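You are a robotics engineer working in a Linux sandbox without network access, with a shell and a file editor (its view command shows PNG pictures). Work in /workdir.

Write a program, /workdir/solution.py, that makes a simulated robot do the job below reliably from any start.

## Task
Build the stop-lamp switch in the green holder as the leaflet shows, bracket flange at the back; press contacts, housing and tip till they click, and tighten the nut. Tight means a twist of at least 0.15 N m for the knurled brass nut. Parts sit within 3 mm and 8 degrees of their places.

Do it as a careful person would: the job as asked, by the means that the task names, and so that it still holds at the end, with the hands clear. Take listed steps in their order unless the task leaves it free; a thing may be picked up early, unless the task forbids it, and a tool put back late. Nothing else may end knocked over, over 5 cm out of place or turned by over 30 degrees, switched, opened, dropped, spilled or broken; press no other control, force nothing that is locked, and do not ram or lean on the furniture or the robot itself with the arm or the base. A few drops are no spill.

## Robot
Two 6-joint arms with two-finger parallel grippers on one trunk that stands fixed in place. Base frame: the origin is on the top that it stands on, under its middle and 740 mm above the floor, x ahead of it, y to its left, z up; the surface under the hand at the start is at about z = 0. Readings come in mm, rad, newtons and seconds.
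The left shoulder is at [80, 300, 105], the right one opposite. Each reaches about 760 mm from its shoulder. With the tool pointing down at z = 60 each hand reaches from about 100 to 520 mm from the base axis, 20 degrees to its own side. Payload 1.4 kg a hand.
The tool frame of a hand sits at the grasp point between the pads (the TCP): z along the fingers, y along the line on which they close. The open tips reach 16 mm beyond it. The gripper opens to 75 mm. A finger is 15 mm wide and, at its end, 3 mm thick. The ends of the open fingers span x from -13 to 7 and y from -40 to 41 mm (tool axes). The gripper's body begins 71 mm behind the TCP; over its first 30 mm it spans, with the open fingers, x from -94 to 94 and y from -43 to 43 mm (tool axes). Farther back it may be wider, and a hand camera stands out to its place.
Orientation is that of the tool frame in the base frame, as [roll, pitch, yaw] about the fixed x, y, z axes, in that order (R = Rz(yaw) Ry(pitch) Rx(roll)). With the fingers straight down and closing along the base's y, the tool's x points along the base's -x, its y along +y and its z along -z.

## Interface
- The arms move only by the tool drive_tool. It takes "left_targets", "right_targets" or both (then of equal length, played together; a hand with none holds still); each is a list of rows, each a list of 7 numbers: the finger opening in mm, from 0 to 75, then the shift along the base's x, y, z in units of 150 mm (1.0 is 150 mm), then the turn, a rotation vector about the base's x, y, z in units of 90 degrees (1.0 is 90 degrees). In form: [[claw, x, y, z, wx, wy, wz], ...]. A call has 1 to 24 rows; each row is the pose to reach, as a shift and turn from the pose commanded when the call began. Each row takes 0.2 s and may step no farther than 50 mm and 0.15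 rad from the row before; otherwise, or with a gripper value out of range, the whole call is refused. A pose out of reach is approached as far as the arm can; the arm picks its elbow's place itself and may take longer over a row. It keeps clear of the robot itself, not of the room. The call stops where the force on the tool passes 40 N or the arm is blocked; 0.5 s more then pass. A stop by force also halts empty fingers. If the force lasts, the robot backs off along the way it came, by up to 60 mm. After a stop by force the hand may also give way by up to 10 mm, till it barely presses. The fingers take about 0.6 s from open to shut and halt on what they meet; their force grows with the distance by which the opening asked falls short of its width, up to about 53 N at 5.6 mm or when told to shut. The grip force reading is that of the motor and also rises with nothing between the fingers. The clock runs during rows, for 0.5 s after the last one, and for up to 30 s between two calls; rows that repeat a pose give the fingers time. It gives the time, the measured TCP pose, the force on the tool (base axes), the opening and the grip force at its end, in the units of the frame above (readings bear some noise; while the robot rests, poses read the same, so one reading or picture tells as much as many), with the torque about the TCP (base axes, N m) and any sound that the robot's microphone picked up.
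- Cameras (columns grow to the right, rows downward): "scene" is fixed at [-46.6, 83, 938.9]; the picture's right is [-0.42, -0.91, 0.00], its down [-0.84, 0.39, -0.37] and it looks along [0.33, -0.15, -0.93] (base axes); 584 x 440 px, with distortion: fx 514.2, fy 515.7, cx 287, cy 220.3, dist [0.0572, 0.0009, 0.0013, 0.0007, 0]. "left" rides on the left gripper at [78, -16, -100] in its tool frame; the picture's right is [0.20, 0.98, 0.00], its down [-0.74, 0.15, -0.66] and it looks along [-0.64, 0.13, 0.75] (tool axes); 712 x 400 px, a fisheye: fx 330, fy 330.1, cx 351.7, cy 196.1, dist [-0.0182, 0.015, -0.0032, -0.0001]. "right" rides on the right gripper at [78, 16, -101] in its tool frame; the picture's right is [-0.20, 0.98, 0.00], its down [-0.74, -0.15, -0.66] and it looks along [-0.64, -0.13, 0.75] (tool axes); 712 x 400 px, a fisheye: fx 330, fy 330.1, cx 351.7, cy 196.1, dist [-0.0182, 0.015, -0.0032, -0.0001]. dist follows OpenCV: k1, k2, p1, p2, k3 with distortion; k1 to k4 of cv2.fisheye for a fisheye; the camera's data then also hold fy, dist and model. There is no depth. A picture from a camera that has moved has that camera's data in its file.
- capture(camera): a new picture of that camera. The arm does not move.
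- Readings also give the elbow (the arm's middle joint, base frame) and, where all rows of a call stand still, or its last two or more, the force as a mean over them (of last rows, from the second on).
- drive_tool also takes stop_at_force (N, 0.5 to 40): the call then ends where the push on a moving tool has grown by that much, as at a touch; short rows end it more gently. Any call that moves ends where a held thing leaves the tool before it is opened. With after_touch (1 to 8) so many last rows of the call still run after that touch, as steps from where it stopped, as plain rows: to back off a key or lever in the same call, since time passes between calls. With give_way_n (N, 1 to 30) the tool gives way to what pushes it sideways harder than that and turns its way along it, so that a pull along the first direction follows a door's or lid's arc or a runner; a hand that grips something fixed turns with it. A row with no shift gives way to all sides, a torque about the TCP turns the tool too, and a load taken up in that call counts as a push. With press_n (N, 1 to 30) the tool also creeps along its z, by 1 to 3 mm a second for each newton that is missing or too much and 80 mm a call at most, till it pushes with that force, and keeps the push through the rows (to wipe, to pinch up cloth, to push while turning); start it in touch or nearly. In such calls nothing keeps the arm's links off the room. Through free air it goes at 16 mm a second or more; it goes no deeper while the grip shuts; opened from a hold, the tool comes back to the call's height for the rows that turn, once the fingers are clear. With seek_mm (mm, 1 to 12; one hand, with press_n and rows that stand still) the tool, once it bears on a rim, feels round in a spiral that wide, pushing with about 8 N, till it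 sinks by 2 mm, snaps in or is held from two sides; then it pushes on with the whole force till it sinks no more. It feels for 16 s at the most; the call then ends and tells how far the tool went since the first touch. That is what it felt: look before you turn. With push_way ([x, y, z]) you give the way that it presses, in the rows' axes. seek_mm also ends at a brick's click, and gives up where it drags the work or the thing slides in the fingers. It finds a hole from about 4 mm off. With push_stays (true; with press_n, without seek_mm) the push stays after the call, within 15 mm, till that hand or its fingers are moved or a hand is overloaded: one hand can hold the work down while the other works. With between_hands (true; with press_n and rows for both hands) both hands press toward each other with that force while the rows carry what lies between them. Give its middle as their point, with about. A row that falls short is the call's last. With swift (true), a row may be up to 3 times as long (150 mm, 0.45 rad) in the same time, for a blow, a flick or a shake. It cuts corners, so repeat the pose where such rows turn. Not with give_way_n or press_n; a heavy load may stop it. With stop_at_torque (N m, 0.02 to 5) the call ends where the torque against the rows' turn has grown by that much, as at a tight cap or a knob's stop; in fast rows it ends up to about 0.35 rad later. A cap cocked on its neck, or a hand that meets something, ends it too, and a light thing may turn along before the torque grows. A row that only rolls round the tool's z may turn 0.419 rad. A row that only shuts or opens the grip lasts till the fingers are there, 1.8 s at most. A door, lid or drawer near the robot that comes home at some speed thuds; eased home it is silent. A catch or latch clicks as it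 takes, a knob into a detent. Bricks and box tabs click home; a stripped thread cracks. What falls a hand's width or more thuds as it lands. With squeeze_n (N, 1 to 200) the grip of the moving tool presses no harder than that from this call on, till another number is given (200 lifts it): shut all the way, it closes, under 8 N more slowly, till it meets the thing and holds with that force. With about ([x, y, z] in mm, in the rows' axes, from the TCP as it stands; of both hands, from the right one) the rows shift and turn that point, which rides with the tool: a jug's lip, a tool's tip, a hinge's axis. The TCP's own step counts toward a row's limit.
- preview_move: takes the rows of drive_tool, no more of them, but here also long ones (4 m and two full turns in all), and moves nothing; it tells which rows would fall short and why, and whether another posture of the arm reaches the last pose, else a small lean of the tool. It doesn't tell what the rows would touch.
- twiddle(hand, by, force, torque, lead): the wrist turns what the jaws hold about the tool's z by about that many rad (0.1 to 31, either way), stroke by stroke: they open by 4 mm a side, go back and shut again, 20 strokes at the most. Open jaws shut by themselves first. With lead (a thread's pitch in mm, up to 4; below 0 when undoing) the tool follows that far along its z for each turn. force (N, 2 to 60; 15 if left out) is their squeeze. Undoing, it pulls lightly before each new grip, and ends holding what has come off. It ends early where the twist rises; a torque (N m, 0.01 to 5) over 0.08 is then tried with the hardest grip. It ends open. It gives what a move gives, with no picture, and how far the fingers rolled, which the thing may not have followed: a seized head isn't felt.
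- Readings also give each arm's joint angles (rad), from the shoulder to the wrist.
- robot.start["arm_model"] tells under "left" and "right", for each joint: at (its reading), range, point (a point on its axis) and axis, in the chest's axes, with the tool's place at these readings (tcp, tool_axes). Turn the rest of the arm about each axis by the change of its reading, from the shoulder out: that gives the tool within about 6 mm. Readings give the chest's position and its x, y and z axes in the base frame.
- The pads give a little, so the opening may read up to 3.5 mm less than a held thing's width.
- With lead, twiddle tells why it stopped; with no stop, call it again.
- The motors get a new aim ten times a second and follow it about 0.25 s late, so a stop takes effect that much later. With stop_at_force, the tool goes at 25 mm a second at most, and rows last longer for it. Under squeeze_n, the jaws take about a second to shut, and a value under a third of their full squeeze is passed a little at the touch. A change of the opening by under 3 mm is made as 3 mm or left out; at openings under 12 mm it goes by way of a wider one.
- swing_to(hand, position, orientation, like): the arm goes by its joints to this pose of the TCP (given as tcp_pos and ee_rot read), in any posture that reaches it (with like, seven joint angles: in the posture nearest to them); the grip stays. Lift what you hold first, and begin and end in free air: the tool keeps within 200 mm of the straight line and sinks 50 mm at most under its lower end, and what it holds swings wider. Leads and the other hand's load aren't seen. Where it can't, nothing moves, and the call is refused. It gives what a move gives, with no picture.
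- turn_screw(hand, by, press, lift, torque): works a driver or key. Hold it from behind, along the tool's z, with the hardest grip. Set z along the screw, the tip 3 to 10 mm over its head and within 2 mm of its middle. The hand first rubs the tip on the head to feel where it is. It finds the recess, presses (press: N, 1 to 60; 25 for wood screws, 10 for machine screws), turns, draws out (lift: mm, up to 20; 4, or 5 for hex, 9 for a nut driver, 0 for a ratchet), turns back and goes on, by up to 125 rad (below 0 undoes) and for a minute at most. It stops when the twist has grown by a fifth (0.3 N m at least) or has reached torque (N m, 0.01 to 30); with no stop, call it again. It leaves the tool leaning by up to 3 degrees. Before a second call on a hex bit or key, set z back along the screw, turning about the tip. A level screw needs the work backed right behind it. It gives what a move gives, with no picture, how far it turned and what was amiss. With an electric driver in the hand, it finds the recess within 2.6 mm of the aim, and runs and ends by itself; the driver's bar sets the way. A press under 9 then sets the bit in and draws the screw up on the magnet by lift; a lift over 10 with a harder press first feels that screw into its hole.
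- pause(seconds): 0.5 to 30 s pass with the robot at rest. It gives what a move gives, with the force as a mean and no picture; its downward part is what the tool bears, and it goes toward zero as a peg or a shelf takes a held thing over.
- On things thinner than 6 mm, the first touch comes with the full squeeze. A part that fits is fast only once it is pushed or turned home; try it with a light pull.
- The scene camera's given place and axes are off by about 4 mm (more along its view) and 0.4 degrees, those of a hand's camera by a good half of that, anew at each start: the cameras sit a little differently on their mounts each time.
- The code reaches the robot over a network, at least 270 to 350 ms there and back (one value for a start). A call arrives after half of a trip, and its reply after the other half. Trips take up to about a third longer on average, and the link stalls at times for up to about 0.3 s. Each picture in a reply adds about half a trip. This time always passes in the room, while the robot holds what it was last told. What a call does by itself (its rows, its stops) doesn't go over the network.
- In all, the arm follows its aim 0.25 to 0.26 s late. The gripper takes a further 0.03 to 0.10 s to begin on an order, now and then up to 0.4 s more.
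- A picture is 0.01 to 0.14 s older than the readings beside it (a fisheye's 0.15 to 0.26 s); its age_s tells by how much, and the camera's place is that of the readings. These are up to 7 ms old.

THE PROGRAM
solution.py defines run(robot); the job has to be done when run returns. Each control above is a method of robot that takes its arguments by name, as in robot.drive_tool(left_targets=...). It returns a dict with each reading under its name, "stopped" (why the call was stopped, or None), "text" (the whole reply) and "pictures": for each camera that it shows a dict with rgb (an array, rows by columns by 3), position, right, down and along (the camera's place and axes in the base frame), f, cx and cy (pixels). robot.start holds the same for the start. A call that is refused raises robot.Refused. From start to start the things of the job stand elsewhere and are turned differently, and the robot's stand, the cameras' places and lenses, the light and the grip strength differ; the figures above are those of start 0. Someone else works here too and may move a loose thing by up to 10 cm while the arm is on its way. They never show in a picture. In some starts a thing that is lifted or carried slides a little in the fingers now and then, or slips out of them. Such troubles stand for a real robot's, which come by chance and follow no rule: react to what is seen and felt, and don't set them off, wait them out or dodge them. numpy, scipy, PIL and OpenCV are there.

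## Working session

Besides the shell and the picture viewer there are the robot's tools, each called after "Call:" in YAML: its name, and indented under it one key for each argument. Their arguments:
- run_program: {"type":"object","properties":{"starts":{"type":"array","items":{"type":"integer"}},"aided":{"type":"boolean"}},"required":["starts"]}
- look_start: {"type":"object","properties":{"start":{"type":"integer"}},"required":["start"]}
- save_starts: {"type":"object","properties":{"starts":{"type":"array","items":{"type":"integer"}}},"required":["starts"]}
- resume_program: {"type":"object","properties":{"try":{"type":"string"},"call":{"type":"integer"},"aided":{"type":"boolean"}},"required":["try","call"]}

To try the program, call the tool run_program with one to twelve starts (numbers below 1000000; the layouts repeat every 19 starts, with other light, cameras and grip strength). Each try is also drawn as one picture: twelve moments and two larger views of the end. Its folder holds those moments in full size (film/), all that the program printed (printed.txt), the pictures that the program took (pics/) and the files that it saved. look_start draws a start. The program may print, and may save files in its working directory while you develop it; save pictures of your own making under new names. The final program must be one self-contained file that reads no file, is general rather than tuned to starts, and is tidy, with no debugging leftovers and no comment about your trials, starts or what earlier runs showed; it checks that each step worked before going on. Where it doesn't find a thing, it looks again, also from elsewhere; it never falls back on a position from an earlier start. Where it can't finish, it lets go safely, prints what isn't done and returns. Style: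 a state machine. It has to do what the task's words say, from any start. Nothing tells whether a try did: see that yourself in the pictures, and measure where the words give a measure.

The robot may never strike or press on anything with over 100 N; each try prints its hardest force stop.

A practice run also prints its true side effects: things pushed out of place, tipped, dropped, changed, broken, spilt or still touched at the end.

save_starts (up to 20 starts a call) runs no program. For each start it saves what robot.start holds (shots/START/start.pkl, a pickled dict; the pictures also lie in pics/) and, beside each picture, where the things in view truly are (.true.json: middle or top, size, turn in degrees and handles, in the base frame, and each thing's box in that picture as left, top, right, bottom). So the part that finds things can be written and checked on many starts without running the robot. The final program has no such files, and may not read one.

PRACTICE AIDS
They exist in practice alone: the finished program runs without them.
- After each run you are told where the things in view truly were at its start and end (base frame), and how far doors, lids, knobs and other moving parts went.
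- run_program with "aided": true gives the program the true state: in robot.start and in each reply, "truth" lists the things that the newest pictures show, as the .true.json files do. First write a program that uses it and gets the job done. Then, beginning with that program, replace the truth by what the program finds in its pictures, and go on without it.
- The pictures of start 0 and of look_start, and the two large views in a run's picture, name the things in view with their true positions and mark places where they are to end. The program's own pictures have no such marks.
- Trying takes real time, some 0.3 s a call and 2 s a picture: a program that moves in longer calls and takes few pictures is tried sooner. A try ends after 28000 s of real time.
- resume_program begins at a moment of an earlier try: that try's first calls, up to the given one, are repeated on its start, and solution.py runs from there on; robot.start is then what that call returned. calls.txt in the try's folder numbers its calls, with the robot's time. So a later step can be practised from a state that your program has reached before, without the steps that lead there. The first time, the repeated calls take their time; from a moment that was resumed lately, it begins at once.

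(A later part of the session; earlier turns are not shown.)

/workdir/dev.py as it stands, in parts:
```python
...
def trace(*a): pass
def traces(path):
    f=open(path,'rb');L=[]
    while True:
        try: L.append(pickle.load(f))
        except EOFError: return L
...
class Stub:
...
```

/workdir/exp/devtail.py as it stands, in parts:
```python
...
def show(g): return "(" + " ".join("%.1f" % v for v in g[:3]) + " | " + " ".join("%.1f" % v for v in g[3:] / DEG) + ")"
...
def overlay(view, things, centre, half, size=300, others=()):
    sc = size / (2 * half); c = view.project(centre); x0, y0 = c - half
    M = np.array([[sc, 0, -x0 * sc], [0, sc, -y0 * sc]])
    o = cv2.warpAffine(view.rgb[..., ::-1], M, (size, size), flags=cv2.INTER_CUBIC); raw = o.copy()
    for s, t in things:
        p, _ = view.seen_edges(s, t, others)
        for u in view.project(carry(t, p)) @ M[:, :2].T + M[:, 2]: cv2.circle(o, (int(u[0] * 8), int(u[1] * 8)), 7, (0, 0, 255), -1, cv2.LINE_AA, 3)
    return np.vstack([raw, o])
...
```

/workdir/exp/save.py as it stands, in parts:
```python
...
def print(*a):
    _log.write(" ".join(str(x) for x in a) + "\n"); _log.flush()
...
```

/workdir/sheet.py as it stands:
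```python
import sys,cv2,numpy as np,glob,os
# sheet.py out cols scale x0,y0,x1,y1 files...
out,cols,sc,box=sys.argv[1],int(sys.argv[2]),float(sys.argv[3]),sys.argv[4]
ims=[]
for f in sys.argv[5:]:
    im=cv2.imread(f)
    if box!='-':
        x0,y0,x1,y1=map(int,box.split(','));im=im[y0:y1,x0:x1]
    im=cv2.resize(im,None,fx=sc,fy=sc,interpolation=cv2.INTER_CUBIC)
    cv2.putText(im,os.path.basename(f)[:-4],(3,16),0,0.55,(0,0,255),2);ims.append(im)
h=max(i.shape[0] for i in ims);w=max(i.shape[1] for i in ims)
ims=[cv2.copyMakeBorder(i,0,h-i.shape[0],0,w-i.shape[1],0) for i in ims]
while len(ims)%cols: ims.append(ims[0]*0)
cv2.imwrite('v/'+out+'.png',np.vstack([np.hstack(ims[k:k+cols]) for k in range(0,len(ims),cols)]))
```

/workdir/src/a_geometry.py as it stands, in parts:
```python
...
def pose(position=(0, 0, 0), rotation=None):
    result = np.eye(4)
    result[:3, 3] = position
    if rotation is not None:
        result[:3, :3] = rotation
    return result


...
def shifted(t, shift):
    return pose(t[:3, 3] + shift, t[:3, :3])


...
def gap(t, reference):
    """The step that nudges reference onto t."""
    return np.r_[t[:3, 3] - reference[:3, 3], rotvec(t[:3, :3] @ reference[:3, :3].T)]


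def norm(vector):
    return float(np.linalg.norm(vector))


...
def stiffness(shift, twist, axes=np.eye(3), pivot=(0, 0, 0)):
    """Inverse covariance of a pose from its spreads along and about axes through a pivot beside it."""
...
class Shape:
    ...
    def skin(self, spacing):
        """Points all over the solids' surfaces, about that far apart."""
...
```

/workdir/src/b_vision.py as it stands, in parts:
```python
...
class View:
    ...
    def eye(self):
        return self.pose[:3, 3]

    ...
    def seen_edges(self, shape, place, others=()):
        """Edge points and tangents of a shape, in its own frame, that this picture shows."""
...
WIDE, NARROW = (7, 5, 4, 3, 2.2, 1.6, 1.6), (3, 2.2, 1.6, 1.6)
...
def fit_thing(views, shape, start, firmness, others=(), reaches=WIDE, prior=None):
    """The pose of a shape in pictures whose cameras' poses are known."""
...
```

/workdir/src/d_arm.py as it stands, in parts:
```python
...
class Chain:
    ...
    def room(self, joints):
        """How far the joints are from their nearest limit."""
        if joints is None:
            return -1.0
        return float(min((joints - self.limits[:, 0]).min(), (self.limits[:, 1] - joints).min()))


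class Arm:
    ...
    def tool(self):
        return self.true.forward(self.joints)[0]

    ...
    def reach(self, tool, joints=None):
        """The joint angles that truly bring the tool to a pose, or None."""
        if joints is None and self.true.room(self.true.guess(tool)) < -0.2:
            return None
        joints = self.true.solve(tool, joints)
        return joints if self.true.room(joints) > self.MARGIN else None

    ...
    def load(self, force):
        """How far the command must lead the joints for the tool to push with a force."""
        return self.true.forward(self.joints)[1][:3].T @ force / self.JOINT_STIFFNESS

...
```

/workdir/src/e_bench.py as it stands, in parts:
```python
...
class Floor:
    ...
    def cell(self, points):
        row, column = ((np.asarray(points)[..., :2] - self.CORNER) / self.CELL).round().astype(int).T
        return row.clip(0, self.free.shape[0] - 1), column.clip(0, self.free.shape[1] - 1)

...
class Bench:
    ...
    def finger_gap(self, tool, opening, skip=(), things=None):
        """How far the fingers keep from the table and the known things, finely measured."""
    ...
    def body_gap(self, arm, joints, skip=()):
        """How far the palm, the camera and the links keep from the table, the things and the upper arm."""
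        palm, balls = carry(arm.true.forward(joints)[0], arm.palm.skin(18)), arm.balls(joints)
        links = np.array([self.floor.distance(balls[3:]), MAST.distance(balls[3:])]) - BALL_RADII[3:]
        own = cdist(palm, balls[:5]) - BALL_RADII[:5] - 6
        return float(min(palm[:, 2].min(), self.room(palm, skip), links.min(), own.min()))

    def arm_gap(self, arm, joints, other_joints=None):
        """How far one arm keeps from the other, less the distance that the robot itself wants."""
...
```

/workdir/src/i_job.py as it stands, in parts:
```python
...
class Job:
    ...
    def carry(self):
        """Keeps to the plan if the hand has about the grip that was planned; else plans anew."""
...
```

```bash
cd /workdir && cat > t4.py <<'E'
from dev import *
L=traces('runs/025_start34/trace.pkl')
for t in L:
    if 807<=t['call']<=828:
        r=t['reply'];print(t['call'],t['side'],len(t['batch']),np.round(r['right_tcp_pos'],1),r['right_contact_force'],r['right_wrist_torque'],((t['batch'][-1]-t['read'])*1e3).round(1),r['right_opening'])
job=load(glob.glob('runs/025_start34/ck/*nut_take.pkl')[0],Stub())['job'];b=job.bench;h=job.hold
q=h.arm.reach(h.tool);print(q,b.body_gap(h.arm,q,('nut',)),b.finger_gap(h.tool,h.opening,('nut',)),h.arm.true.room(q), h.arm.told.limits)
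E
python3 t4.py; python3 sheet.py a 3 1 - runs/025_start34/snap/08{08,12,16}_nut*.jpg; ls runs/025_start34/pics | tail -5; ls runs/025_start34/film | head -30
```

```text
807 right 6 [ 320.1 -381.3   74.8] [-0.5, 0.3, 0.0] [0.05, 0.06, -0.03] [  2.    9.2  -0.3 -15.6  10.8  -3.8] 32.9
809 right 14 [ 322.9 -384.1   23.8] [-0.4, 0.2, 1.0] [0.06, 0.06, -0.01] [-1.3  7.1 -3.4 -6.3  6.6 -9.6] 32.9
810 right 2 [ 324.2 -383.3   25.9] [-0.8, -1.2, 0.1] [-0.03, -0.04, 0.02] [ -5.6  -0.6  -2.4   5.4  -9.8 -12.5] 32.9
811 right 2 [ 321.2 -384.1   25.5] [1.9, 0.8, -0.4] [-0.02, -0.04, -0.01] [ -4.5   1.2  -1.5   2.6 -10.9 -10.3] 32.9
813 right 4 [ 320.  -385.2   15.1] [3.5, 3.3, 6.6] [-0.08, -0.08, 0.03] [  1.9   8.9   0.3 -16.6 -13.2  -7.8] 32.7
814 right 2 [ 319.8 -384.3   14.8] [-0.3, -0.5, 5.1] [0.0, -0.09, 0.03] [  3.6   8.6  -0.5 -20.7 -17.    7.7] 32.9
815 right 2 [ 320.7 -383.    14.6] [-2.8, -0.1, 5.9] [-0.04, -0.07, 0.02] [ -0.4   5.9   2.4 -25.4 -20.1   1.6] 32.9
817 right 2 [ 320.9 -383.5   14.3] [3.4, 0.2, 10.4] [-0.05, -0.11, 0.0] [ -0.6   9.2   2.6 -30.9 -34.1 -15.1] 32.9
818 right 2 [ 320.7 -383.9   13.9] [-2.7, 1.5, 8.6] [-0.06, -0.16, -0.05] [ -2.1  10.5   2.8 -36.5 -44.9 -17.1] 32.9
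819 right 2 [ 324.3 -379.3   16. ] [-1.8, -0.6, -0.7] [-0.05, -0.02, -0.05] [ -2.2  -0.8   3.8 -20.8 -21.5 -13.3] 32.9
820 right 2 [ 324.  -380.3   15.6] [-0.7, 0.5, 4.0] [0.0, -0.01, -0.03] [ -0.7   5.2   3.8 -10.1  -0.3 -12.1] 32.9
821 right 2 [ 323.9 -380.    15.3] [-2.4, 1.5, 3.8] [-0.02, -0.11, 0.05] [-1.2 11.3 -0.4 -9.2  3.   4.9] 32.9
822 right 2 [ 323.8 -380.1   15.3] [-2.1, 0.5, 3.4] [0.04, -0.05, 0.04] [-5.4  9.3  0.7 -8.2  2.6  1.4] 32.9
823 right 2 [ 323.7 -380.5   15.5] [2.3, 2.6, 4.6] [0.0, -0.03, 0.06] [-5.4 10.6  0.7 -6.8  4.1  2.1] 32.9
824 right 2 [ 323.7 -380.5   15.5] [2.3, 1.6, 5.1] [0.01, -0.04, 0.09] [-6.2 10.6  0.7 -5.2  5.6  2.1] 32.9
825 right 2 [ 323.4 -380.7   14.3] [4.5, 5.2, 15.8] [-0.04, -0.18, 0.11] [ -8.2  16.2   9.1 -24.7   2.4  -0.4] 32.7
826 right 2 [ 323.2 -381.1   13.9] [4.5, 7.6, 18.1] [-0.07, -0.24, 0.08] [-10.3  22.    8.1 -23.    0.6 -17.6] 32.7
827 right 3 [ 322.  -379.9   14.1] [2.9, 9.1, 18.1] [-0.12, -0.29, 0.14] [-10.2  20.2  10.1 -32.2   7.7 -17.3] 37.3
828 right 15 [ 325.1 -382.7   61.1] [1.6, 0.1, -1.3] [0.05, -0.02, -0.05] [ 1.3 -6.1  0.8  4.7  9.6 -6.9] 37.5
[-0.08  0.31  1.98  0.96  1.75 -0.83] 6.0 2.2399001691898732 0.5714992896560029 [[-2.58  3.02]
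 [-1.54  2.06]
 [ 0.03  3.05]
 [-1.54  1.54]
 [ 0.03  3.11]
 [-2.06  2.06]]
994_right.png
996_right.json
996_right.png
998_left.json
998_left.png
00_0s.png
01_48s.png
02_89s.png
03_177s.png
04_286s.png
05_406s.png
06_618s.png
07_804s.png
08_992s.png
09_1227s.png
10_1436s.png
11_1742s.png
```

View /workdir/v/a.png

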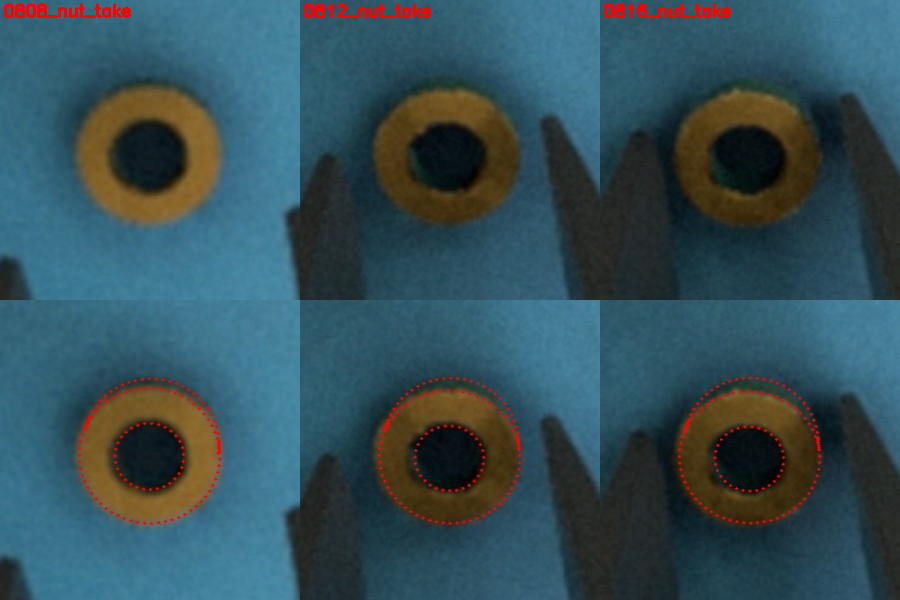

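```bash
cd /workdir && cat > t4.py <<'E'
from dev import *
for f in sorted(glob.glob('runs/025_start34/snap/08[01]*nut_take.pkl')):
    d=load(f,Stub());v=d['views'][0];s,p=d['part']
    fit=fit_thing([v],s,p,stiffness([8,8,8],0.002),[],NARROW)
    print(f[-18:],show(gap(fit.pose,p)),round(fit.agreement,2),v.eye.round(1))
    for n in('holder','rack','stand'):
        print('   ',n,len(v.seen_edges(*d['things'][n],[])[0]),round(norm(d['things'][n][1][:3,3]-v.eye)))
im=overlay(v,[d['things'][n] for n in('holder','rack','stand')]+[d['part']],v.eye+v.pose[:3,2]*100,360,1100)
cv2.imwrite('v/a.png',im[1100+240:2200-240])
job=load(glob.glob('runs/025_start34/ck/*nut_take.pkl')[0],Stub())['job'];b=job.bench
print(b.right.true.errors, len(b.right.sightings))
E
python3 t4.py
```

```text
/0808_nut_take.pkl (-0.9 -0.5 3.5 | 0.0 -0.0 0.0) 0.73 [ 274.9 -407.5  194.4]
    holder 38 380
    rack 372 497
    stand 362 272
/0812_nut_take.pkl (-0.8 -0.7 3.1 | -0.0 -0.0 -0.0) 0.62 [ 276.3 -410.2  145.7]
    holder 146 360
    rack 179 483
    stand 333 241
/0816_nut_take.pkl (-0.5 -0.4 2.3 | 0.0 -0.0 0.0) 0.52 [ 275.5 -410.3  136.4]
    holder 170 356
    rack 103 480
    stand 328 236
[ 0.01 -0.01  0.02  0.07  0.02 -0.   -0.01  0.   -0.01  0.07  0.25 -0.33  0.   -0.   -0.   15.99 -4.43] 67
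```

View /workdir/v/a.png

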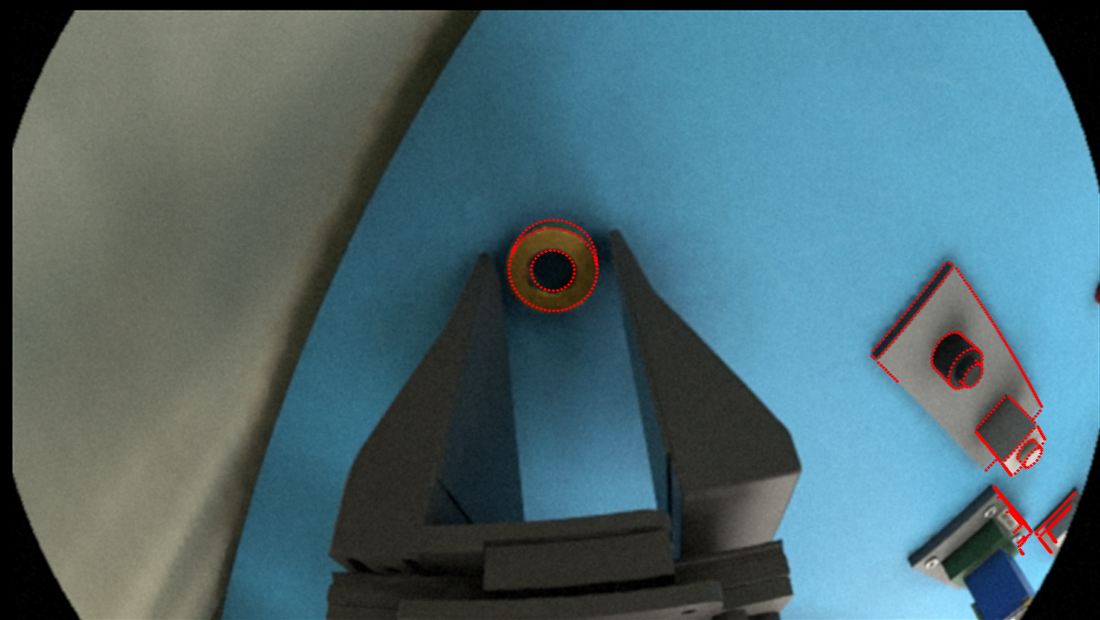

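```bash
cd /workdir
W=230 ./lg 025 42 | awk '/== find spring/{f=1} f' | grep -v "register\|locate" | head -50; W=230 ./lg 025 42 | grep "locate spring"|head -3
```

```text
[360] == find spring t=711 cpu=95 mem=285
[364] anchor right [  2.1  43.7 -78.9  47.6   7.3   6.1] g: 14.4
right_gripper_force: 0.1
right_joint angles: [0.878, 0.913, 0.0, 0.607, 1.22, 1.559, -0.714]
right_elbow: [206.1, -124.1, 266.0]
right joints allow a turn about the tool's z of: [0.524, -1.222]
chest position: [0.3, -0.1, 104.9]
chest axes: [[1.0, 0.0, 0.0], [0.0, 1.0, 0.0], [0.0, 0.0, 1.0]]
[367] inspect spring 0.63 <130.6 184.0 -0.2 t0 y0>
[367] way 4.6 4697 81 {right <130.6 184.0 -0.2 t0 y150> c1.3 lean23 cl150 w8 o17 d0.0 tip[ 0.  -2.5  6.1]} {right <0.4 -0.3 29.1 t0 y-180> c3.2 lean23 cl-180 w8 o13 d3.0 tip[ 0.  -2.5  6.1]}
[369] sight 0.69 False (-0.9 2.4 0.4 | 0.0 -0.1 0.0)
[371] take 14.8 (-2.2 -3.5 -3.0 | -0.8 0.4 -0.1)
[371] TROUBLE take the fingers can't get down beside it
[371] == recover spring t=738 cpu=99 mem=285
[373] STOPPED drive_tool stopped in row 11 (right hand): the force on the tool passed its limit at 40 N (the readings are from after the stop); the commanded pose is now the measured one
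[373] EXTRA drive_tool {'stopped in row 11 (right hand)': 'the force on the tool passed its limit at 40 N (the readings are from after the stop); the commanded pose is now the measured one'}
[373] TROUBLE recover stopped in row 11 (right hand): the force on the tool passed its limit at 40 N (the readings are from after the stop); the commanded pose is now the measured one
[373] == recover spring t=744 cpu=99 mem=285
[375] STOPPED drive_tool stopped in row 4 (right hand): the force on the tool passed its limit at 40 N (the readings are from after the stop); the commanded pose is now the measured one
[375] EXTRA drive_tool {'stopped in row 4 (right hand)': 'the force on the tool passed its limit at 40 N (the readings are from after the stop); the commanded pose is now the measured one'}
[375] TROUBLE recover stopped in row 4 (right hand): the force on the tool passed its limit at 40 N (the readings are from after the stop); the commanded pose is now the measured one
[375] == recover spring t=747 cpu=99 mem=285
[377] STOPPED drive_tool stopped in row 3 (right hand): the force on the tool passed its limit at 40 N (the readings are from after the stop); the commanded pose is now the measured one
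[377] EXTRA drive_tool {'stopped in row 3 (right hand)': 'the force on the tool passed its limit at 40 N (the readings are from after the stop); the commanded pose is now the measured one'}
[377] TROUBLE recover stopped in row 3 (right hand): the force on the tool passed its limit at 40 N (the readings are from after the stop); the commanded pose is now the measured one
[377] == recover spring t=750 cpu=99 mem=285
[379] STOPPED drive_tool stopped in row 4 (right hand): the force on the tool passed its limit at 40 N (the readings are from after the stop); the commanded pose is now the measured one
[379] EXTRA drive_tool {'stopped in row 4 (right hand)': 'the force on the tool passed its limit at 40 N (the readings are from after the stop); the commanded pose is now the measured one'}
[379] TROUBLE recover stopped in row 4 (right hand): the force on the tool passed its limit at 40 N (the readings are from after the stop); the commanded pose is now the measured one
[379] == recover spring t=753 cpu=99 mem=285
[381] STOPPED drive_tool stopped in row 4 (right hand): the force on the tool passed its limit at 51 N (the readings are from after the stop); the commanded pose is now the measured one
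[381] EXTRA drive_tool {'stopped in row 4 (right hand)': 'the force on the tool passed its limit at 51 N (the readings are from after the stop); the commanded pose is now the measured one'}
[381] TROUBLE recover stopped in row 4 (right hand): the force on the tool passed its limit at 51 N (the readings are from after the stop); the commanded pose is now the measured one
[381] == recover spring t=756 cpu=99 mem=285
[383] STOPPED drive_tool stopped in row 5 (right hand): the force on the tool passed its limit at 40 N (the readings are from after the stop); the commanded pose is now the measured one
[383] EXTRA drive_tool {'stopped in row 5 (right hand)': 'the force on the tool passed its limit at 40 N (the readings are from after the stop); the commanded pose is now the measured one'}
[383] TROUBLE recover stopped in row 5 (right hand): the force on the tool passed its limit at 40 N (the readings are from after the stop); the commanded pose is now the measured one
[383] == recover spring t=760 cpu=99 mem=285
[384] STOPPED drive_tool stopped in row 1 (right hand): the force on the tool passed its limit at 55 N (the readings are from after the stop); the commanded pose is now the measured one
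[384] EXTRA drive_tool {'stopped in row 1 (right hand)': 'the force on the tool passed its limit at 55 N (the readings are from after the stop); the commanded pose is now the measured one'}
[384] TROUBLE recover stopped in row 1 (right hand): the force on the tool passed its limit at 55 N (the readings are from after the stop); the commanded pose is now the measured one
[384] == recover spring t=761 cpu=99 mem=285
[386] STOPPED drive_tool stopped in row 4 (right hand): the force on the tool passed its limit at 40 N (the readings are from after the stop); the commanded pose is now the measured one
[386] EXTRA drive_tool {'stopped in row 4 (right hand)': 'the force on the tool passed its limit at 40 N (the readings are from after the stop); the commanded pose is now the measured one'}
[386] TROUBLE recover stopped in row 4 (right hand): the force on the tool passed its limit at 40 N (the readings are from after the stop); the commanded pose is now the measured one
[386] == recover spring t=765 cpu=99 mem=285
[388] STOPPED drive_tool stopped in row 4 (right hand): the force on the tool passed its limit at 40 N (the readings are from after the stop); the commanded pose is now the measured one
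[388] EXTRA drive_tool {'stopped in row 4 (right hand)': 'the force on the tool passed its limit at 40 N (the readings are from after the stop); the commanded pose is now the measured one'}
[388] TROUBLE recover stopped in row 4 (right hand): the force on the tool passed its limit at 40 N (the readings are from after the stop); the commanded pose is now the measured one
[388] == recover spring t=769 cpu=99 mem=285
[69] locate spring 106 [(np.float64(0.55), '<131.2 182.7 -0.2 t0 y0>'), (np.float64(0.35), '<-25.4 -17.2 22.8 t0 y0>'), (np.float64(0.31), '<-31.9 -15.6 7.8 t0 y0>')]
[363] locate spring 11 [(0.63, '<129.6 182.1 -0.2 t0 y0>'), (0.36, '<-9.5 293.9 4.0 t90 y78>'), (0.32, '<61.5 294.2 4.0 t90 y90>')]
```

```bash
cd /workdir && cat > t4.py <<'E'
from dev import *
L=traces('runs/025_start42/trace.pkl')
for t in L:
    if 360<=t['call']<=379:
        r=t['reply'];print(t['call'],t['side'],len(t['batch']),np.round(r['right_tcp_pos'],1),r['right_contact_force'],r['right_wrist_torque'],((t['batch'][-1]-t['read'])*1e3).round(0),t['read'].round(2))
job=load(glob.glob('runs/025_start42/ck/*spring_take.pkl')[0],Stub())['job'];b=job.bench;h=job.hold
for lift in (0,15,26,40,55):
    q=h.arm.reach(shifted(h.tool,lift*Z));print(lift,q,b.body_gap(h.arm,q,('spring',)),h.arm.true.room(q), b.arm_gap(h.arm,q))
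print(h.tool.round(2))
H=b.floor.heights
im=cv2.applyColorMap(np.uint8(np.clip(H,0,255)),cv2.COLORMAP_JET);im[H==0]=255
for p in carry(h.tool,h.arm.palm.skin(18)): 
    r,c=b.floor.cell(p);im[r,c]=(0,0,0)
im=cv2.resize(im[::-1,::-1],None,fx=3,fy=3,interpolation=cv2.INTER_NEAREST);cv2.imwrite('v/b.png',im)
E
python3 t4.py; ls runs/025_start42/pics | grep png | awk -F_ '$1>=360 && $1<=372'; python3 sheet.py a 2 1 - runs/025_start42/film/1[01]*.png runs/025_start42/pics/36[3-9]*right.png v/b.png
```

```text
361 left 13 [312.4 -67.   93.2] [1.6, 0.2, -1.0] [0.01, -0.05, 0.04] [  7.   4. -11.   7.   3.  -7.] [-0.37 -0.06  1.91  1.35  1.51  0.01]
362 right 17 [414.1  69.9 132.6] [-3.6, -5.8, -2.4] [0.07, 0.01, 0.06] [  3.  17. -25.  23.  10.  13.] [ 0.86  0.78  0.73  1.23  1.55 -0.74]
364 right 3 [421.5  94.  104.2] [-3.4, -5.1, -1.5] [0.04, -0.02, 0.01] [  2.  44. -79.  48.   7.   6.] [ 0.88  0.91  0.6   1.22  1.56 -0.71]
366 right 14 [418.6  99.7 103.7] [-4.7, -4.6, -2.0] [-0.04, -0.02, 0.03] [  1. -22.  38. -21.   2.  13.] [0.77 0.95 0.55 1.25 1.52 0.74]
368 right 10 [439.3 113.   91.6] [5.1, 5.7, 2.5] [-0.07, 0.03, -0.04] [  1. -24.  26. -34. -10. -12.] [ 0.81  0.9   0.7   1.    1.46 -0.21]
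370 right 11 [443.2 122.5  57.4] [-2.9, -3.0, -0.6] [-0.02, 0.0, -0.02] [  2. -23.  42. -34. -12.  -9.] [ 0.82  0.99  0.68  0.96  1.46 -0.22]
371 right 2 [442.2 123.6  58.1] [-2.8, -3.6, -1.6] [-0.06, -0.07, 0.0] [  2. -35.  61. -33.  -6.   6.] [ 0.82  0.98  0.68  0.96  1.45 -0.21]
372 right 3 [441.8 123.7  58.6] [-2.9, -3.1, -1.4] [-0.01, -0.05, -0.04] [  1. -37.  67. -38.  -5.   7.] [ 0.82  0.99  0.67  0.97  1.45 -0.21]
373 right 12 [427.  107.9  38.1] [0.2, -0.6, -3.7] [-0.02, 0.06, 0.0] [   1.   -5. -184.   41.   -8.    7.] [ 0.82  1.11  0.48  1.18  1.45 -0.21]
374 right 3 [427.7 109.   39.3] [3.5, 2.9, -0.9] [-0.01, 0.0, -0.01] [ -0.  10. -15.  14.   0.   0.] [ 0.82  1.1   0.5   1.17  1.45 -0.22]
375 right 4 [425.5 104.7  40.8] [-3.8, -4.1, -4.7] [-0.06, 0.03, 0.0] [   3.   55. -138.   79.   -2.    0.] [ 0.82  1.11  0.47  1.21  1.45 -0.21]
376 right 3 [427.  106.7  44.8] [-13.5, -14.3, -7.4] [0.01, 0.02, 0.0] [-1. 11. -7. 12.  1.  0.] [ 0.82  1.1   0.48  1.2   1.45 -0.22]
377 right 4 [424.1 103.2  34.5] [-14.8, -14.3, -6.6] [-0.12, 0.0, -0.02] [  -1.   62. -186.  117.    0.    1.] [ 0.82  1.12  0.48  1.21  1.45 -0.22]
378 right 3 [423.5 104.   38.2] [3.4, 4.6, 0.3] [-0.04, 0.04, 0.0] [ -1.  19. -25.  16.   2.  -1.] [ 0.82  1.1   0.5   1.19  1.45 -0.21]
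379 right 4 [422.2 101.9  37.8] [1.2, 1.7, -1.4] [-0.05, 0.02, -0.01] [  -1.   65. -156.   96.   -1.   -1.] [ 0.82  1.1   0.49  1.21  1.45 -0.21]
0 [ 0.81  0.96  0.79  0.89  1.45 -0.22] 11.508297543706606 0.6434465000415583 201.1110577097259
15 [ 0.81  0.97  0.71  0.96  1.45 -0.22] 18.01970161620895 0.5776359541907233 201.29133571321432
26 [ 0.81  0.98  0.65  1.01  1.45 -0.22] 23.189601531676715 0.5233857359839007 201.92051944889693
40 [ 0.81  1.01  0.54  1.09  1.45 -0.22] 30.644790803884977 0.44179642157091936 200.53822665225766
55 [ 0.81  1.1   0.3   1.24  1.45 -0.22] 40.144268842453215 0.2691234477540784 199.5883287930971
[[ -0.46  -0.87   0.19 450.96]
 [ -0.8    0.5    0.33 101.94]
 [ -0.38  -0.    -0.92  20.73]
 [  0.     0.     0.     1.  ]]
361_right.png
364_right.png
370_right.png
```

View /workdir/v/a.png

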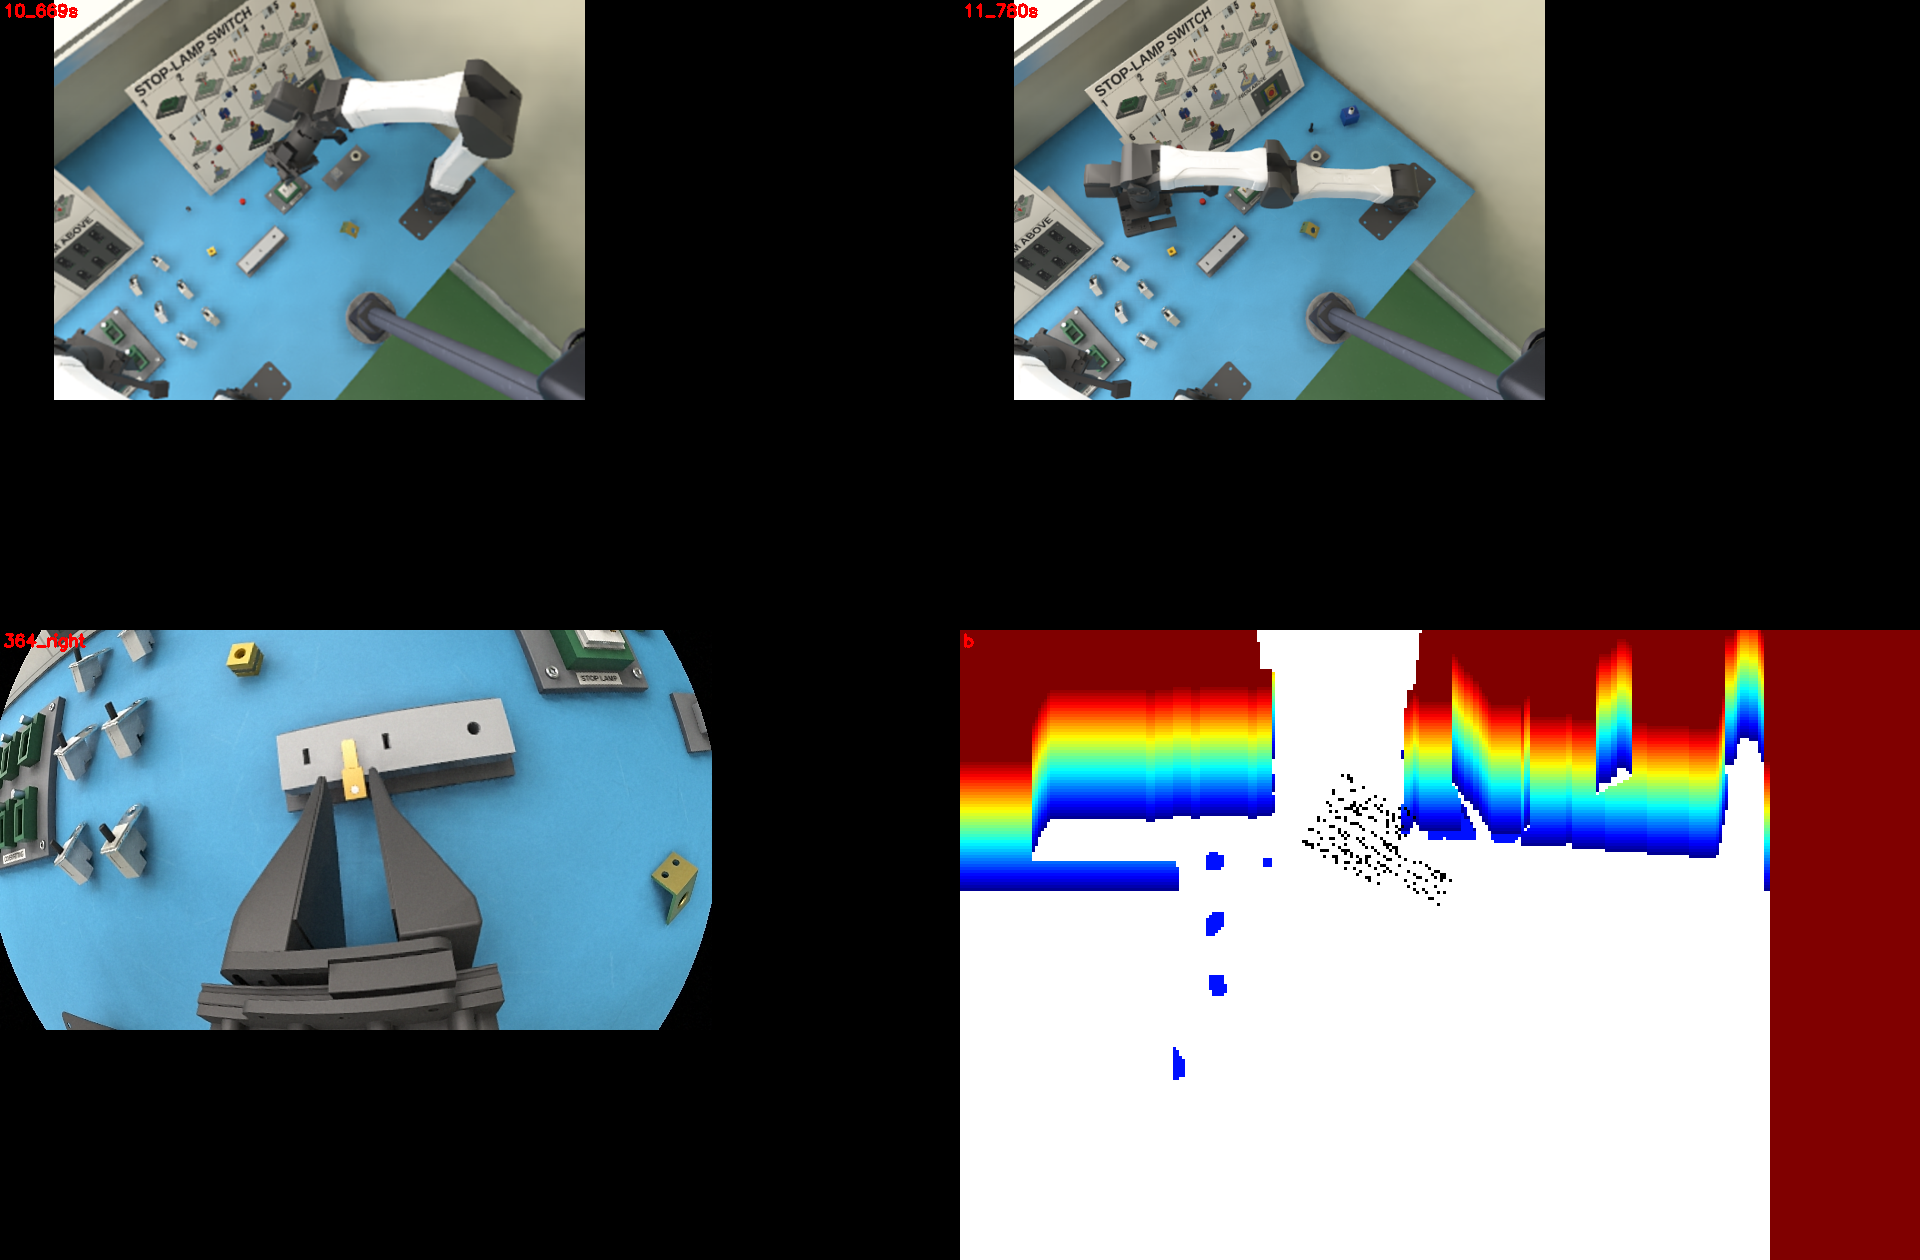

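```bash
cd /workdir && cat > t4.py <<'E'
from dev import *
R=[]
for f in glob.glob('runs/02[45]_start*/trace.pkl'):
    if '42' in f[-14:]: continue
    for t in traces(f):
        r=t['reply'];F=r[t['side']+'_contact_force']
        R.append((t['read'][2],*np.abs(t['batch'][-1]-t['read'])[1:4]*1e3,norm(F),t['state'] in('take','grasp','put_down')))
R=np.array(R)
for a in np.arange(0.2,2.9,0.15):
    m=(R[:,0]>=a)&(R[:,0]<a+.15)
    if m.any(): print('%.2f'%a,m.sum(),int(R[m,5].sum()),np.median(R[m,1:5],axis=0),np.percentile(R[m,1:5],95,axis=0))
E
python3 t4.py; grep -h anchor runs/02[45]_start*/log.txt | cut -c1-70
```

```text
0.20 1 0 [10.96 12.01 43.37  3.53] [10.96 12.01 43.37  3.53]
0.35 4 2 [ 3.62 15.45 22.7   5.9 ] [12.87 19.99 39.14  7.01]
0.50 17 11 [ 4.22 12.7   8.34  6.12] [14.07 29.22 27.24  7.45]
0.65 62 46 [5.11 8.96 7.77 6.6 ] [13.57 21.37 19.25  7.83]
0.80 170 86 [5.18 7.11 7.56 5.05] [18.32 23.98 18.98  7.28]
0.95 303 221 [4.08 5.33 6.49 3.67] [11.5  22.38 20.57  6.56]
1.10 328 207 [4.59 5.13 6.44 3.29] [13.64 17.15 18.31  5.94]
1.25 407 85 [3.97 6.24 5.15 3.24] [16.3  20.25 15.39  5.31]
1.40 1974 116 [4.02 4.83 5.93 3.09] [12.04 16.08 13.9   5.16]
1.55 2425 172 [3.61 4.51 6.47 2.54] [11.43 16.2  15.05  7.5 ]
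1.70 1206 118 [3.7  3.53 6.95 2.36] [10.32 11.98 16.56  8.66]
1.85 890 277 [3.56 4.1  7.42 2.29] [ 9.55 13.18 17.49  5.15]
2.00 597 210 [3.3  3.32 7.22 2.22] [11.16 12.13 15.45  4.13]
2.15 437 201 [4.01 4.11 8.29 1.99] [292.52 764.24 549.5    7.18]
2.30 229 151 [4.   3.97 9.64 2.02] [297.89 739.39 861.77   4.87]
2.45 99 71 [ 3.37  3.34 11.52  2.12] [10.03 11.36 29.02 14.75]
2.60 9 0 [ 4.52  3.9  22.05  2.08] [15.77  6.1  31.89  3.02]
2.75 1 0 [ 5.47  2.22 22.47  2.63] [ 5.47  2.22 22.47  2.63]
[287] anchor right [-411.6 -543.4  191.5 -190.2  -42.4 2510.9] ht hand
[289] anchor right [ 117.9  354.3 -186.1  -59.8   -5.9  495. ] t hand 
[589] anchor right [   7.5  -54.6   64.9   -7.7    6.6 -184.3] t hand 
[605] anchor right [ 130.3   43.6  368.8 -252.4   17.5 -650. ] ut of r
[611] anchor right [ -11.  -104.3  133.1  -50.4   -4.4  895.1] ht hand
[613] anchor right [-236.3 -124.1  146.7  -42.6   -6.7 1173.4] ht hand
[631] anchor right [ -25.4  694.3 -182.2 -202.3 -315.9 1311.5] nd out 
[638] anchor right [-15.3 -80.6 123.  -36.4  -4.9 899.9] ght hand out 
[640] anchor right [217.5  27.9  79.8 -97.4   1.   68.7] t hand out of
[656] anchor right [ 177.7  132.3  137.6 -258.9 -211.4 -826.5] ut of r
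[662] anchor right [-11.5 -85.  122.3 -44.7 -22.  899.3] ght hand out 
[664] anchor right [-239.  -109.9  140.6  -38.1  -21.9 1184.1] ht hand
[682] anchor right [ 106.9  754.  -222.5 -157.9 -179.  1309.9] nd out 
[689] anchor right [-11.  -74.5 120.7 -38.5  -4.5 902.9] ght hand out 
[691] anchor right [ 220.8   36.    80.2 -101.1    1.5   70.9] t hand 
[707] anchor right [ 176.2  109.1  172.9 -256.1 -232.8 -841.3] ut of r
[713] anchor right [-18.  -93.7 128.2 -48.3 -20.3 895.5] ght hand out 
[715] anchor right [-230.  -113.4  144.8  -43.5  -20.4 1177.1] ht hand
[733] anchor right [  46.8  773.4 -278.7 -123.7 -260.3 1310.4] nd out 
[740] anchor right [ -5.4 -77.  123.8 -42.2  -2.7 905.3] ght hand out 
[1012] anchor right [-13.   -1.1   0.4   3.3  -2.1 -49. ] 3.8
[520] anchor right [  4.1  24.3 -45.   37.4  10.4  13.4] ht_joint angl
[442] anchor right [ 24.8  -9.5 -18.   26.1   6.6  47.1] _joint angles
[457] anchor right [-21.1  -1.   -0.2  13.7  -3.  -51.1] t_joint angle
[516] anchor right [35.  11.  -1.3  9.1 18.7 60. ] t_joint angles: [-0
[537] anchor left [ -0.   35.3 -60.6  44.    0.8   6. ] ight_joint ang
[918] anchor right [-42.8   4.1   4.6   1.  -12.6 -50.9] 13.8
[953] anchor right [55.1 -3.1  4.6  3.9 27.6 77. ] : 13.8
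[1259] anchor right [  0.3 -23.6  41.9  -8.8   5.9  12.9] ning: 21.7
[364] anchor right [  2.1  43.7 -78.9  47.6   7.3   6.1] g: 14.4
[702] anchor left [ -0.1  18.5 -42.5  29.2   6.8   4.4] ing: 13.6
[731] anchor left [ -1.1 -23.   42.3 -11.4   4.3 -20. ] ng: 13.6
```

```bash
cd /workdir && W=250 ./lg 025 42 | awk '/== find leftcontact/{f=1} /== find spring/{f=0} f' | grep -v "register\|moves\|host\|press" | head -70
```

```text
[165] == find leftcontact t=292 cpu=44 mem=285
[165] way 0.4 117 2 {right <-54.8 176.8 6.0 t0 y-180> c0.1 lean8 cl180 w10 o19 d0.0 tip[ 0.  -1.4 20.1]} {right <0.5 9.1 15.1 t0 y179> c0.3 lean8 cl179 w10 o15 d0.0 tip[ 0.  -1.4 20.1]}
[169] sight 0.3 True (-0.3 4.4 0.1 | -0.1 0.0 -0.0)
[169] TROUBLE take it isn't where it was
[169] == recover leftcontact t=304 cpu=44 mem=285
[171] == audit leftcontact t=307 cpu=44 mem=285
[175] == find leftcontact t=314 cpu=45 mem=285
[177] locate left contact 5 [(0.62, '<15.0 211.4 0.5 t90 y156>'), (0.47, '<-77.7 198.4 0.5 t90 y90>'), (0.26, '<-56.6 138.2 6.0 t0 y0>')]
[182] leaning 0.31 0.29 <8.7 216.9 41.7 t154 y-27>
[182] inspect left contact 0.31 <17.3 197.2 0.5 t90 y162>
[186] inspect left contact 0.0 <-48.4 188.3 0.5 t90 y-89>
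[189] locate left contact 4 [(0.74, '<-54.3 177.7 6.0 t0 y0>'), (0.09, '<-61.2 140.0 6.0 t0 y0>'), (0.04, '<-48.9 140.9 6.0 t0 y0>')]
[193] leaning 0.3 0.46 <-60.4 175.5 51.0 t165 y-5>
[193] inspect left contact 0.43 <-60.4 175.5 51.0 t165 y-5>
[195] locate left contact 4 [(0.75, '<-55.5 175.7 6.0 t0 y0>'), (0.27, '<-54.0 132.2 6.0 t0 y0>'), (0.19, '<-53.1 132.3 6.0 t0 y0>')]
[197] locate left contact 4 [(0.82, '<-54.6 177.0 6.0 t0 y0>'), (0.23, '<-53.3 138.6 6.0 t0 y0>'), (0.2, '<-58.0 139.0 6.0 t0 y0>')]
[199] locate left contact 5 [(0.61, '<26.8 207.0 0.5 t90 y162>'), (0.3, '<-71.7 197.8 0.5 t90 y81>'), (0.29, '<-54.8 181.0 6.0 t0 y0>')]
[204] leaning 0.28 0.29 <18.2 222.9 8.6 t17 y-17>
[204] inspect left contact 0.28 <8.5 224.3 0.5 t90 y72>
[207] locate left contact 2 [(0.09, '<-63.8 138.9 6.0 t0 y0>'), (0.05, '<-67.7 80.9 5.9 t0 y0>')]
[209] locate left contact 0 []
[212] locate left contact 1 [(0.33, '<-18.8 -363.2 0.5 t90 y-91>')]
[214] locate left contact 0 []
[216] locate left contact 0 []
[218] locate left contact 0 []
[220] locate left contact 1 [(0.13, '<227.9 -160.0 0.5 t90 y-9>')]
[222] locate left contact 4 [(0.7, '<-55.0 176.9 6.0 t0 y0>'), (0.06, '<-67.3 147.5 6.0 t0 y0>'), (0.05, '<-67.7 117.3 6.0 t0 y0>')]
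[224] locate left contact 0 []
[224] way 36.4 28782 116 {left <-60.4 175.5 51.0 t165 y-5> c2.9 lean16 cl-6 w10 o19 d0.0 tip[ 0.   1.  25.2]} {left <-191.6 38.8 21.8 t140 y100> c10.5 lean25 cl100 w10 o19 d1.7 tip[ 0.   1.  25.2]} {left <-185.5 40.0 0.5 t90 y100> c2.8 lean8 cl100 w1
[227] sight 0.32 True (-0.6 -0.1 -0.0 | 0.0 0.1 4.9)
[228] take 31.7 (0.3 0.5 1.4 | -0.1 -0.1 0.4)
[229] sight 0.36 True (0.0 -0.6 0.0 | 0.0 0.0 2.7)
[230] take 1.0 (0.1 -0.1 0.6 | 0.0 0.3 -0.1)
[231] sight 0.32 True (0.1 0.1 -0.0 | -0.0 -0.0 0.5)
[232] take 0.0 (-0.0 0.2 -0.2 | 0.1 0.0 -0.0)
[233] shut 9.4 9.8 44.6
[235] weigh 1 0.68 0.0 37 (-0.5 -1.0 -0.5 | -2.8 -0.5 1.8) 8.7
[235] carry {left <-191.6 38.8 21.8 t140 y100> c10.5 lean25 cl100 w10 o19 d1.7 tip[ 0.   1.  25.2]}
[235] == put_down leftcontact t=454 cpu=77 mem=285
[237] weigh 1 0.66 0.44 37 (-0.3 -0.0 -0.2 | -0.5 -0.2 -1.1) 8.7
[241] == find leftcontact t=454 cpu=77 mem=285
[244] locate left contact 5 [(0.84, '<-220.2 34.0 0.5 t90 y101>'), (0.08, '<-68.7 128.5 6.0 t0 y0>'), (0.07, '<-68.4 129.3 6.0 t0 y0>')]
[248] inspect left contact 0.87 <-219.7 35.4 0.5 t90 y102>
[248] way 23.9 26487 52 {right <-219.7 35.4 0.5 t90 y102> c3.4 lean23 cl101 w10 o19 d0.0 tip[ 0.   1.2 20.3]} {right <-50.1 153.8 21.9 t90 y-90> c6.0 lean22 cl-90 w10 o15 d0.0 tip[ 0.   1.2 20.3]} {right <-50.1 153.8 21.9 t90 y-90> c4.8 lean45 cl-90 
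[250] sight 0.9 True (-1.2 -1.0 0.0 | -0.0 -0.0 0.1)
[252] take 6.0 (-0.8 -0.5 -0.1 | -0.1 -0.0 0.1)
[253] sight 0.86 True (0.1 0.0 -0.0 | 0.0 0.0 0.2)
[255] take 2.4 (0.3 -0.4 -1.7 | -0.3 -0.7 0.6)
[256] sight 0.9 True (-1.0 -0.5 0.0 | 0.0 -0.0 0.4)
[258] take 1.4 (-0.1 -0.8 -2.1 | -0.3 -0.3 -0.0)
[266] TROUBLE take the fingers can't get down beside it
[266] == recover leftcontact t=534 cpu=82 mem=285
[268] == audit leftcontact t=540 cpu=82 mem=285
[272] == find leftcontact t=547 cpu=83 mem=285
[274] locate left contact 5 [(0.84, '<-220.3 34.5 0.5 t90 y101>'), (0.11, '<-61.8 89.7 5.9 t0 y0>'), (0.07, '<-69.3 177.3 6.0 t0 y0>')]
[278] inspect left contact 0.87 <-219.8 35.7 0.5 t90 y102>
[278] way 24.3 26489 50 {left <-219.8 35.7 0.5 t90 y-78> c4.0 lean23 cl-79 w10 o19 d0.0 tip[ 0.  -1.8 19.9]} {left <-50.1 153.8 21.9 t90 y90> c5.8 lean22 cl90 w10 o15 d0.0 tip[ 0.  -1.8 19.9]} {right <-50.1 153.8 21.9 t90 y-90> c4.8 lean45 cl-90 w10 
[282] sight 0.85 True (-1.9 -4.7 0.2 | -0.0 0.2 0.1)
[284] take 6.0 (-0.1 -0.6 -0.4 | -0.0 0.0 0.1)
[285] sight 0.86 False (-1.3 -0.9 1.1 | -0.1 0.4 -0.4)
[286] way 24.7 26489 51 {left <-223.0 30.1 0.7 t91 y-79> c4.4 lean23 cl-79 w10 o19 d0.0 tip[ 0.  -1.8 19.9]} {left <-50.1 153.8 21.9 t90 y90> c5.8 lean22 cl90 w10 o15 d0.0 tip[ 0.  -1.8 19.9]} {right <-50.1 153.8 21.9 t90 y-90> c4.8 lean45 cl-90 w10 
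[288] sight 0.87 True (1.1 1.3 0.0 | -0.1 0.2 -0.2)
[289] take 6.3 (-0.6 -0.6 -0.8 | 0.3 0.5 0.6)
[290] sight 0.84 False (0.4 -1.2 0.4 | -0.1 0.3 0.2)
[291] take 2.4 (-0.1 0.2 -1.4 | 0.4 0.1 0.2)
[292] sight 0.89 False (0.0 0.3 0.0 | -0.0 0.2 0.1)
[296] take 1.4 (0.3 0.4 -0.6 | -0.0 -0.1 -0.1)
[297] touch (-0.2 0.2 -1.5 | -0.1 -0.1 -0.3) [ 0.   0.9 16.8]
[298] shut 8.4 9.8 42.9
[300] weigh 1 0.89 0.96 47 (0.2 0.7 0.3 | 0.6 0.9 -1.9) 8.4
```

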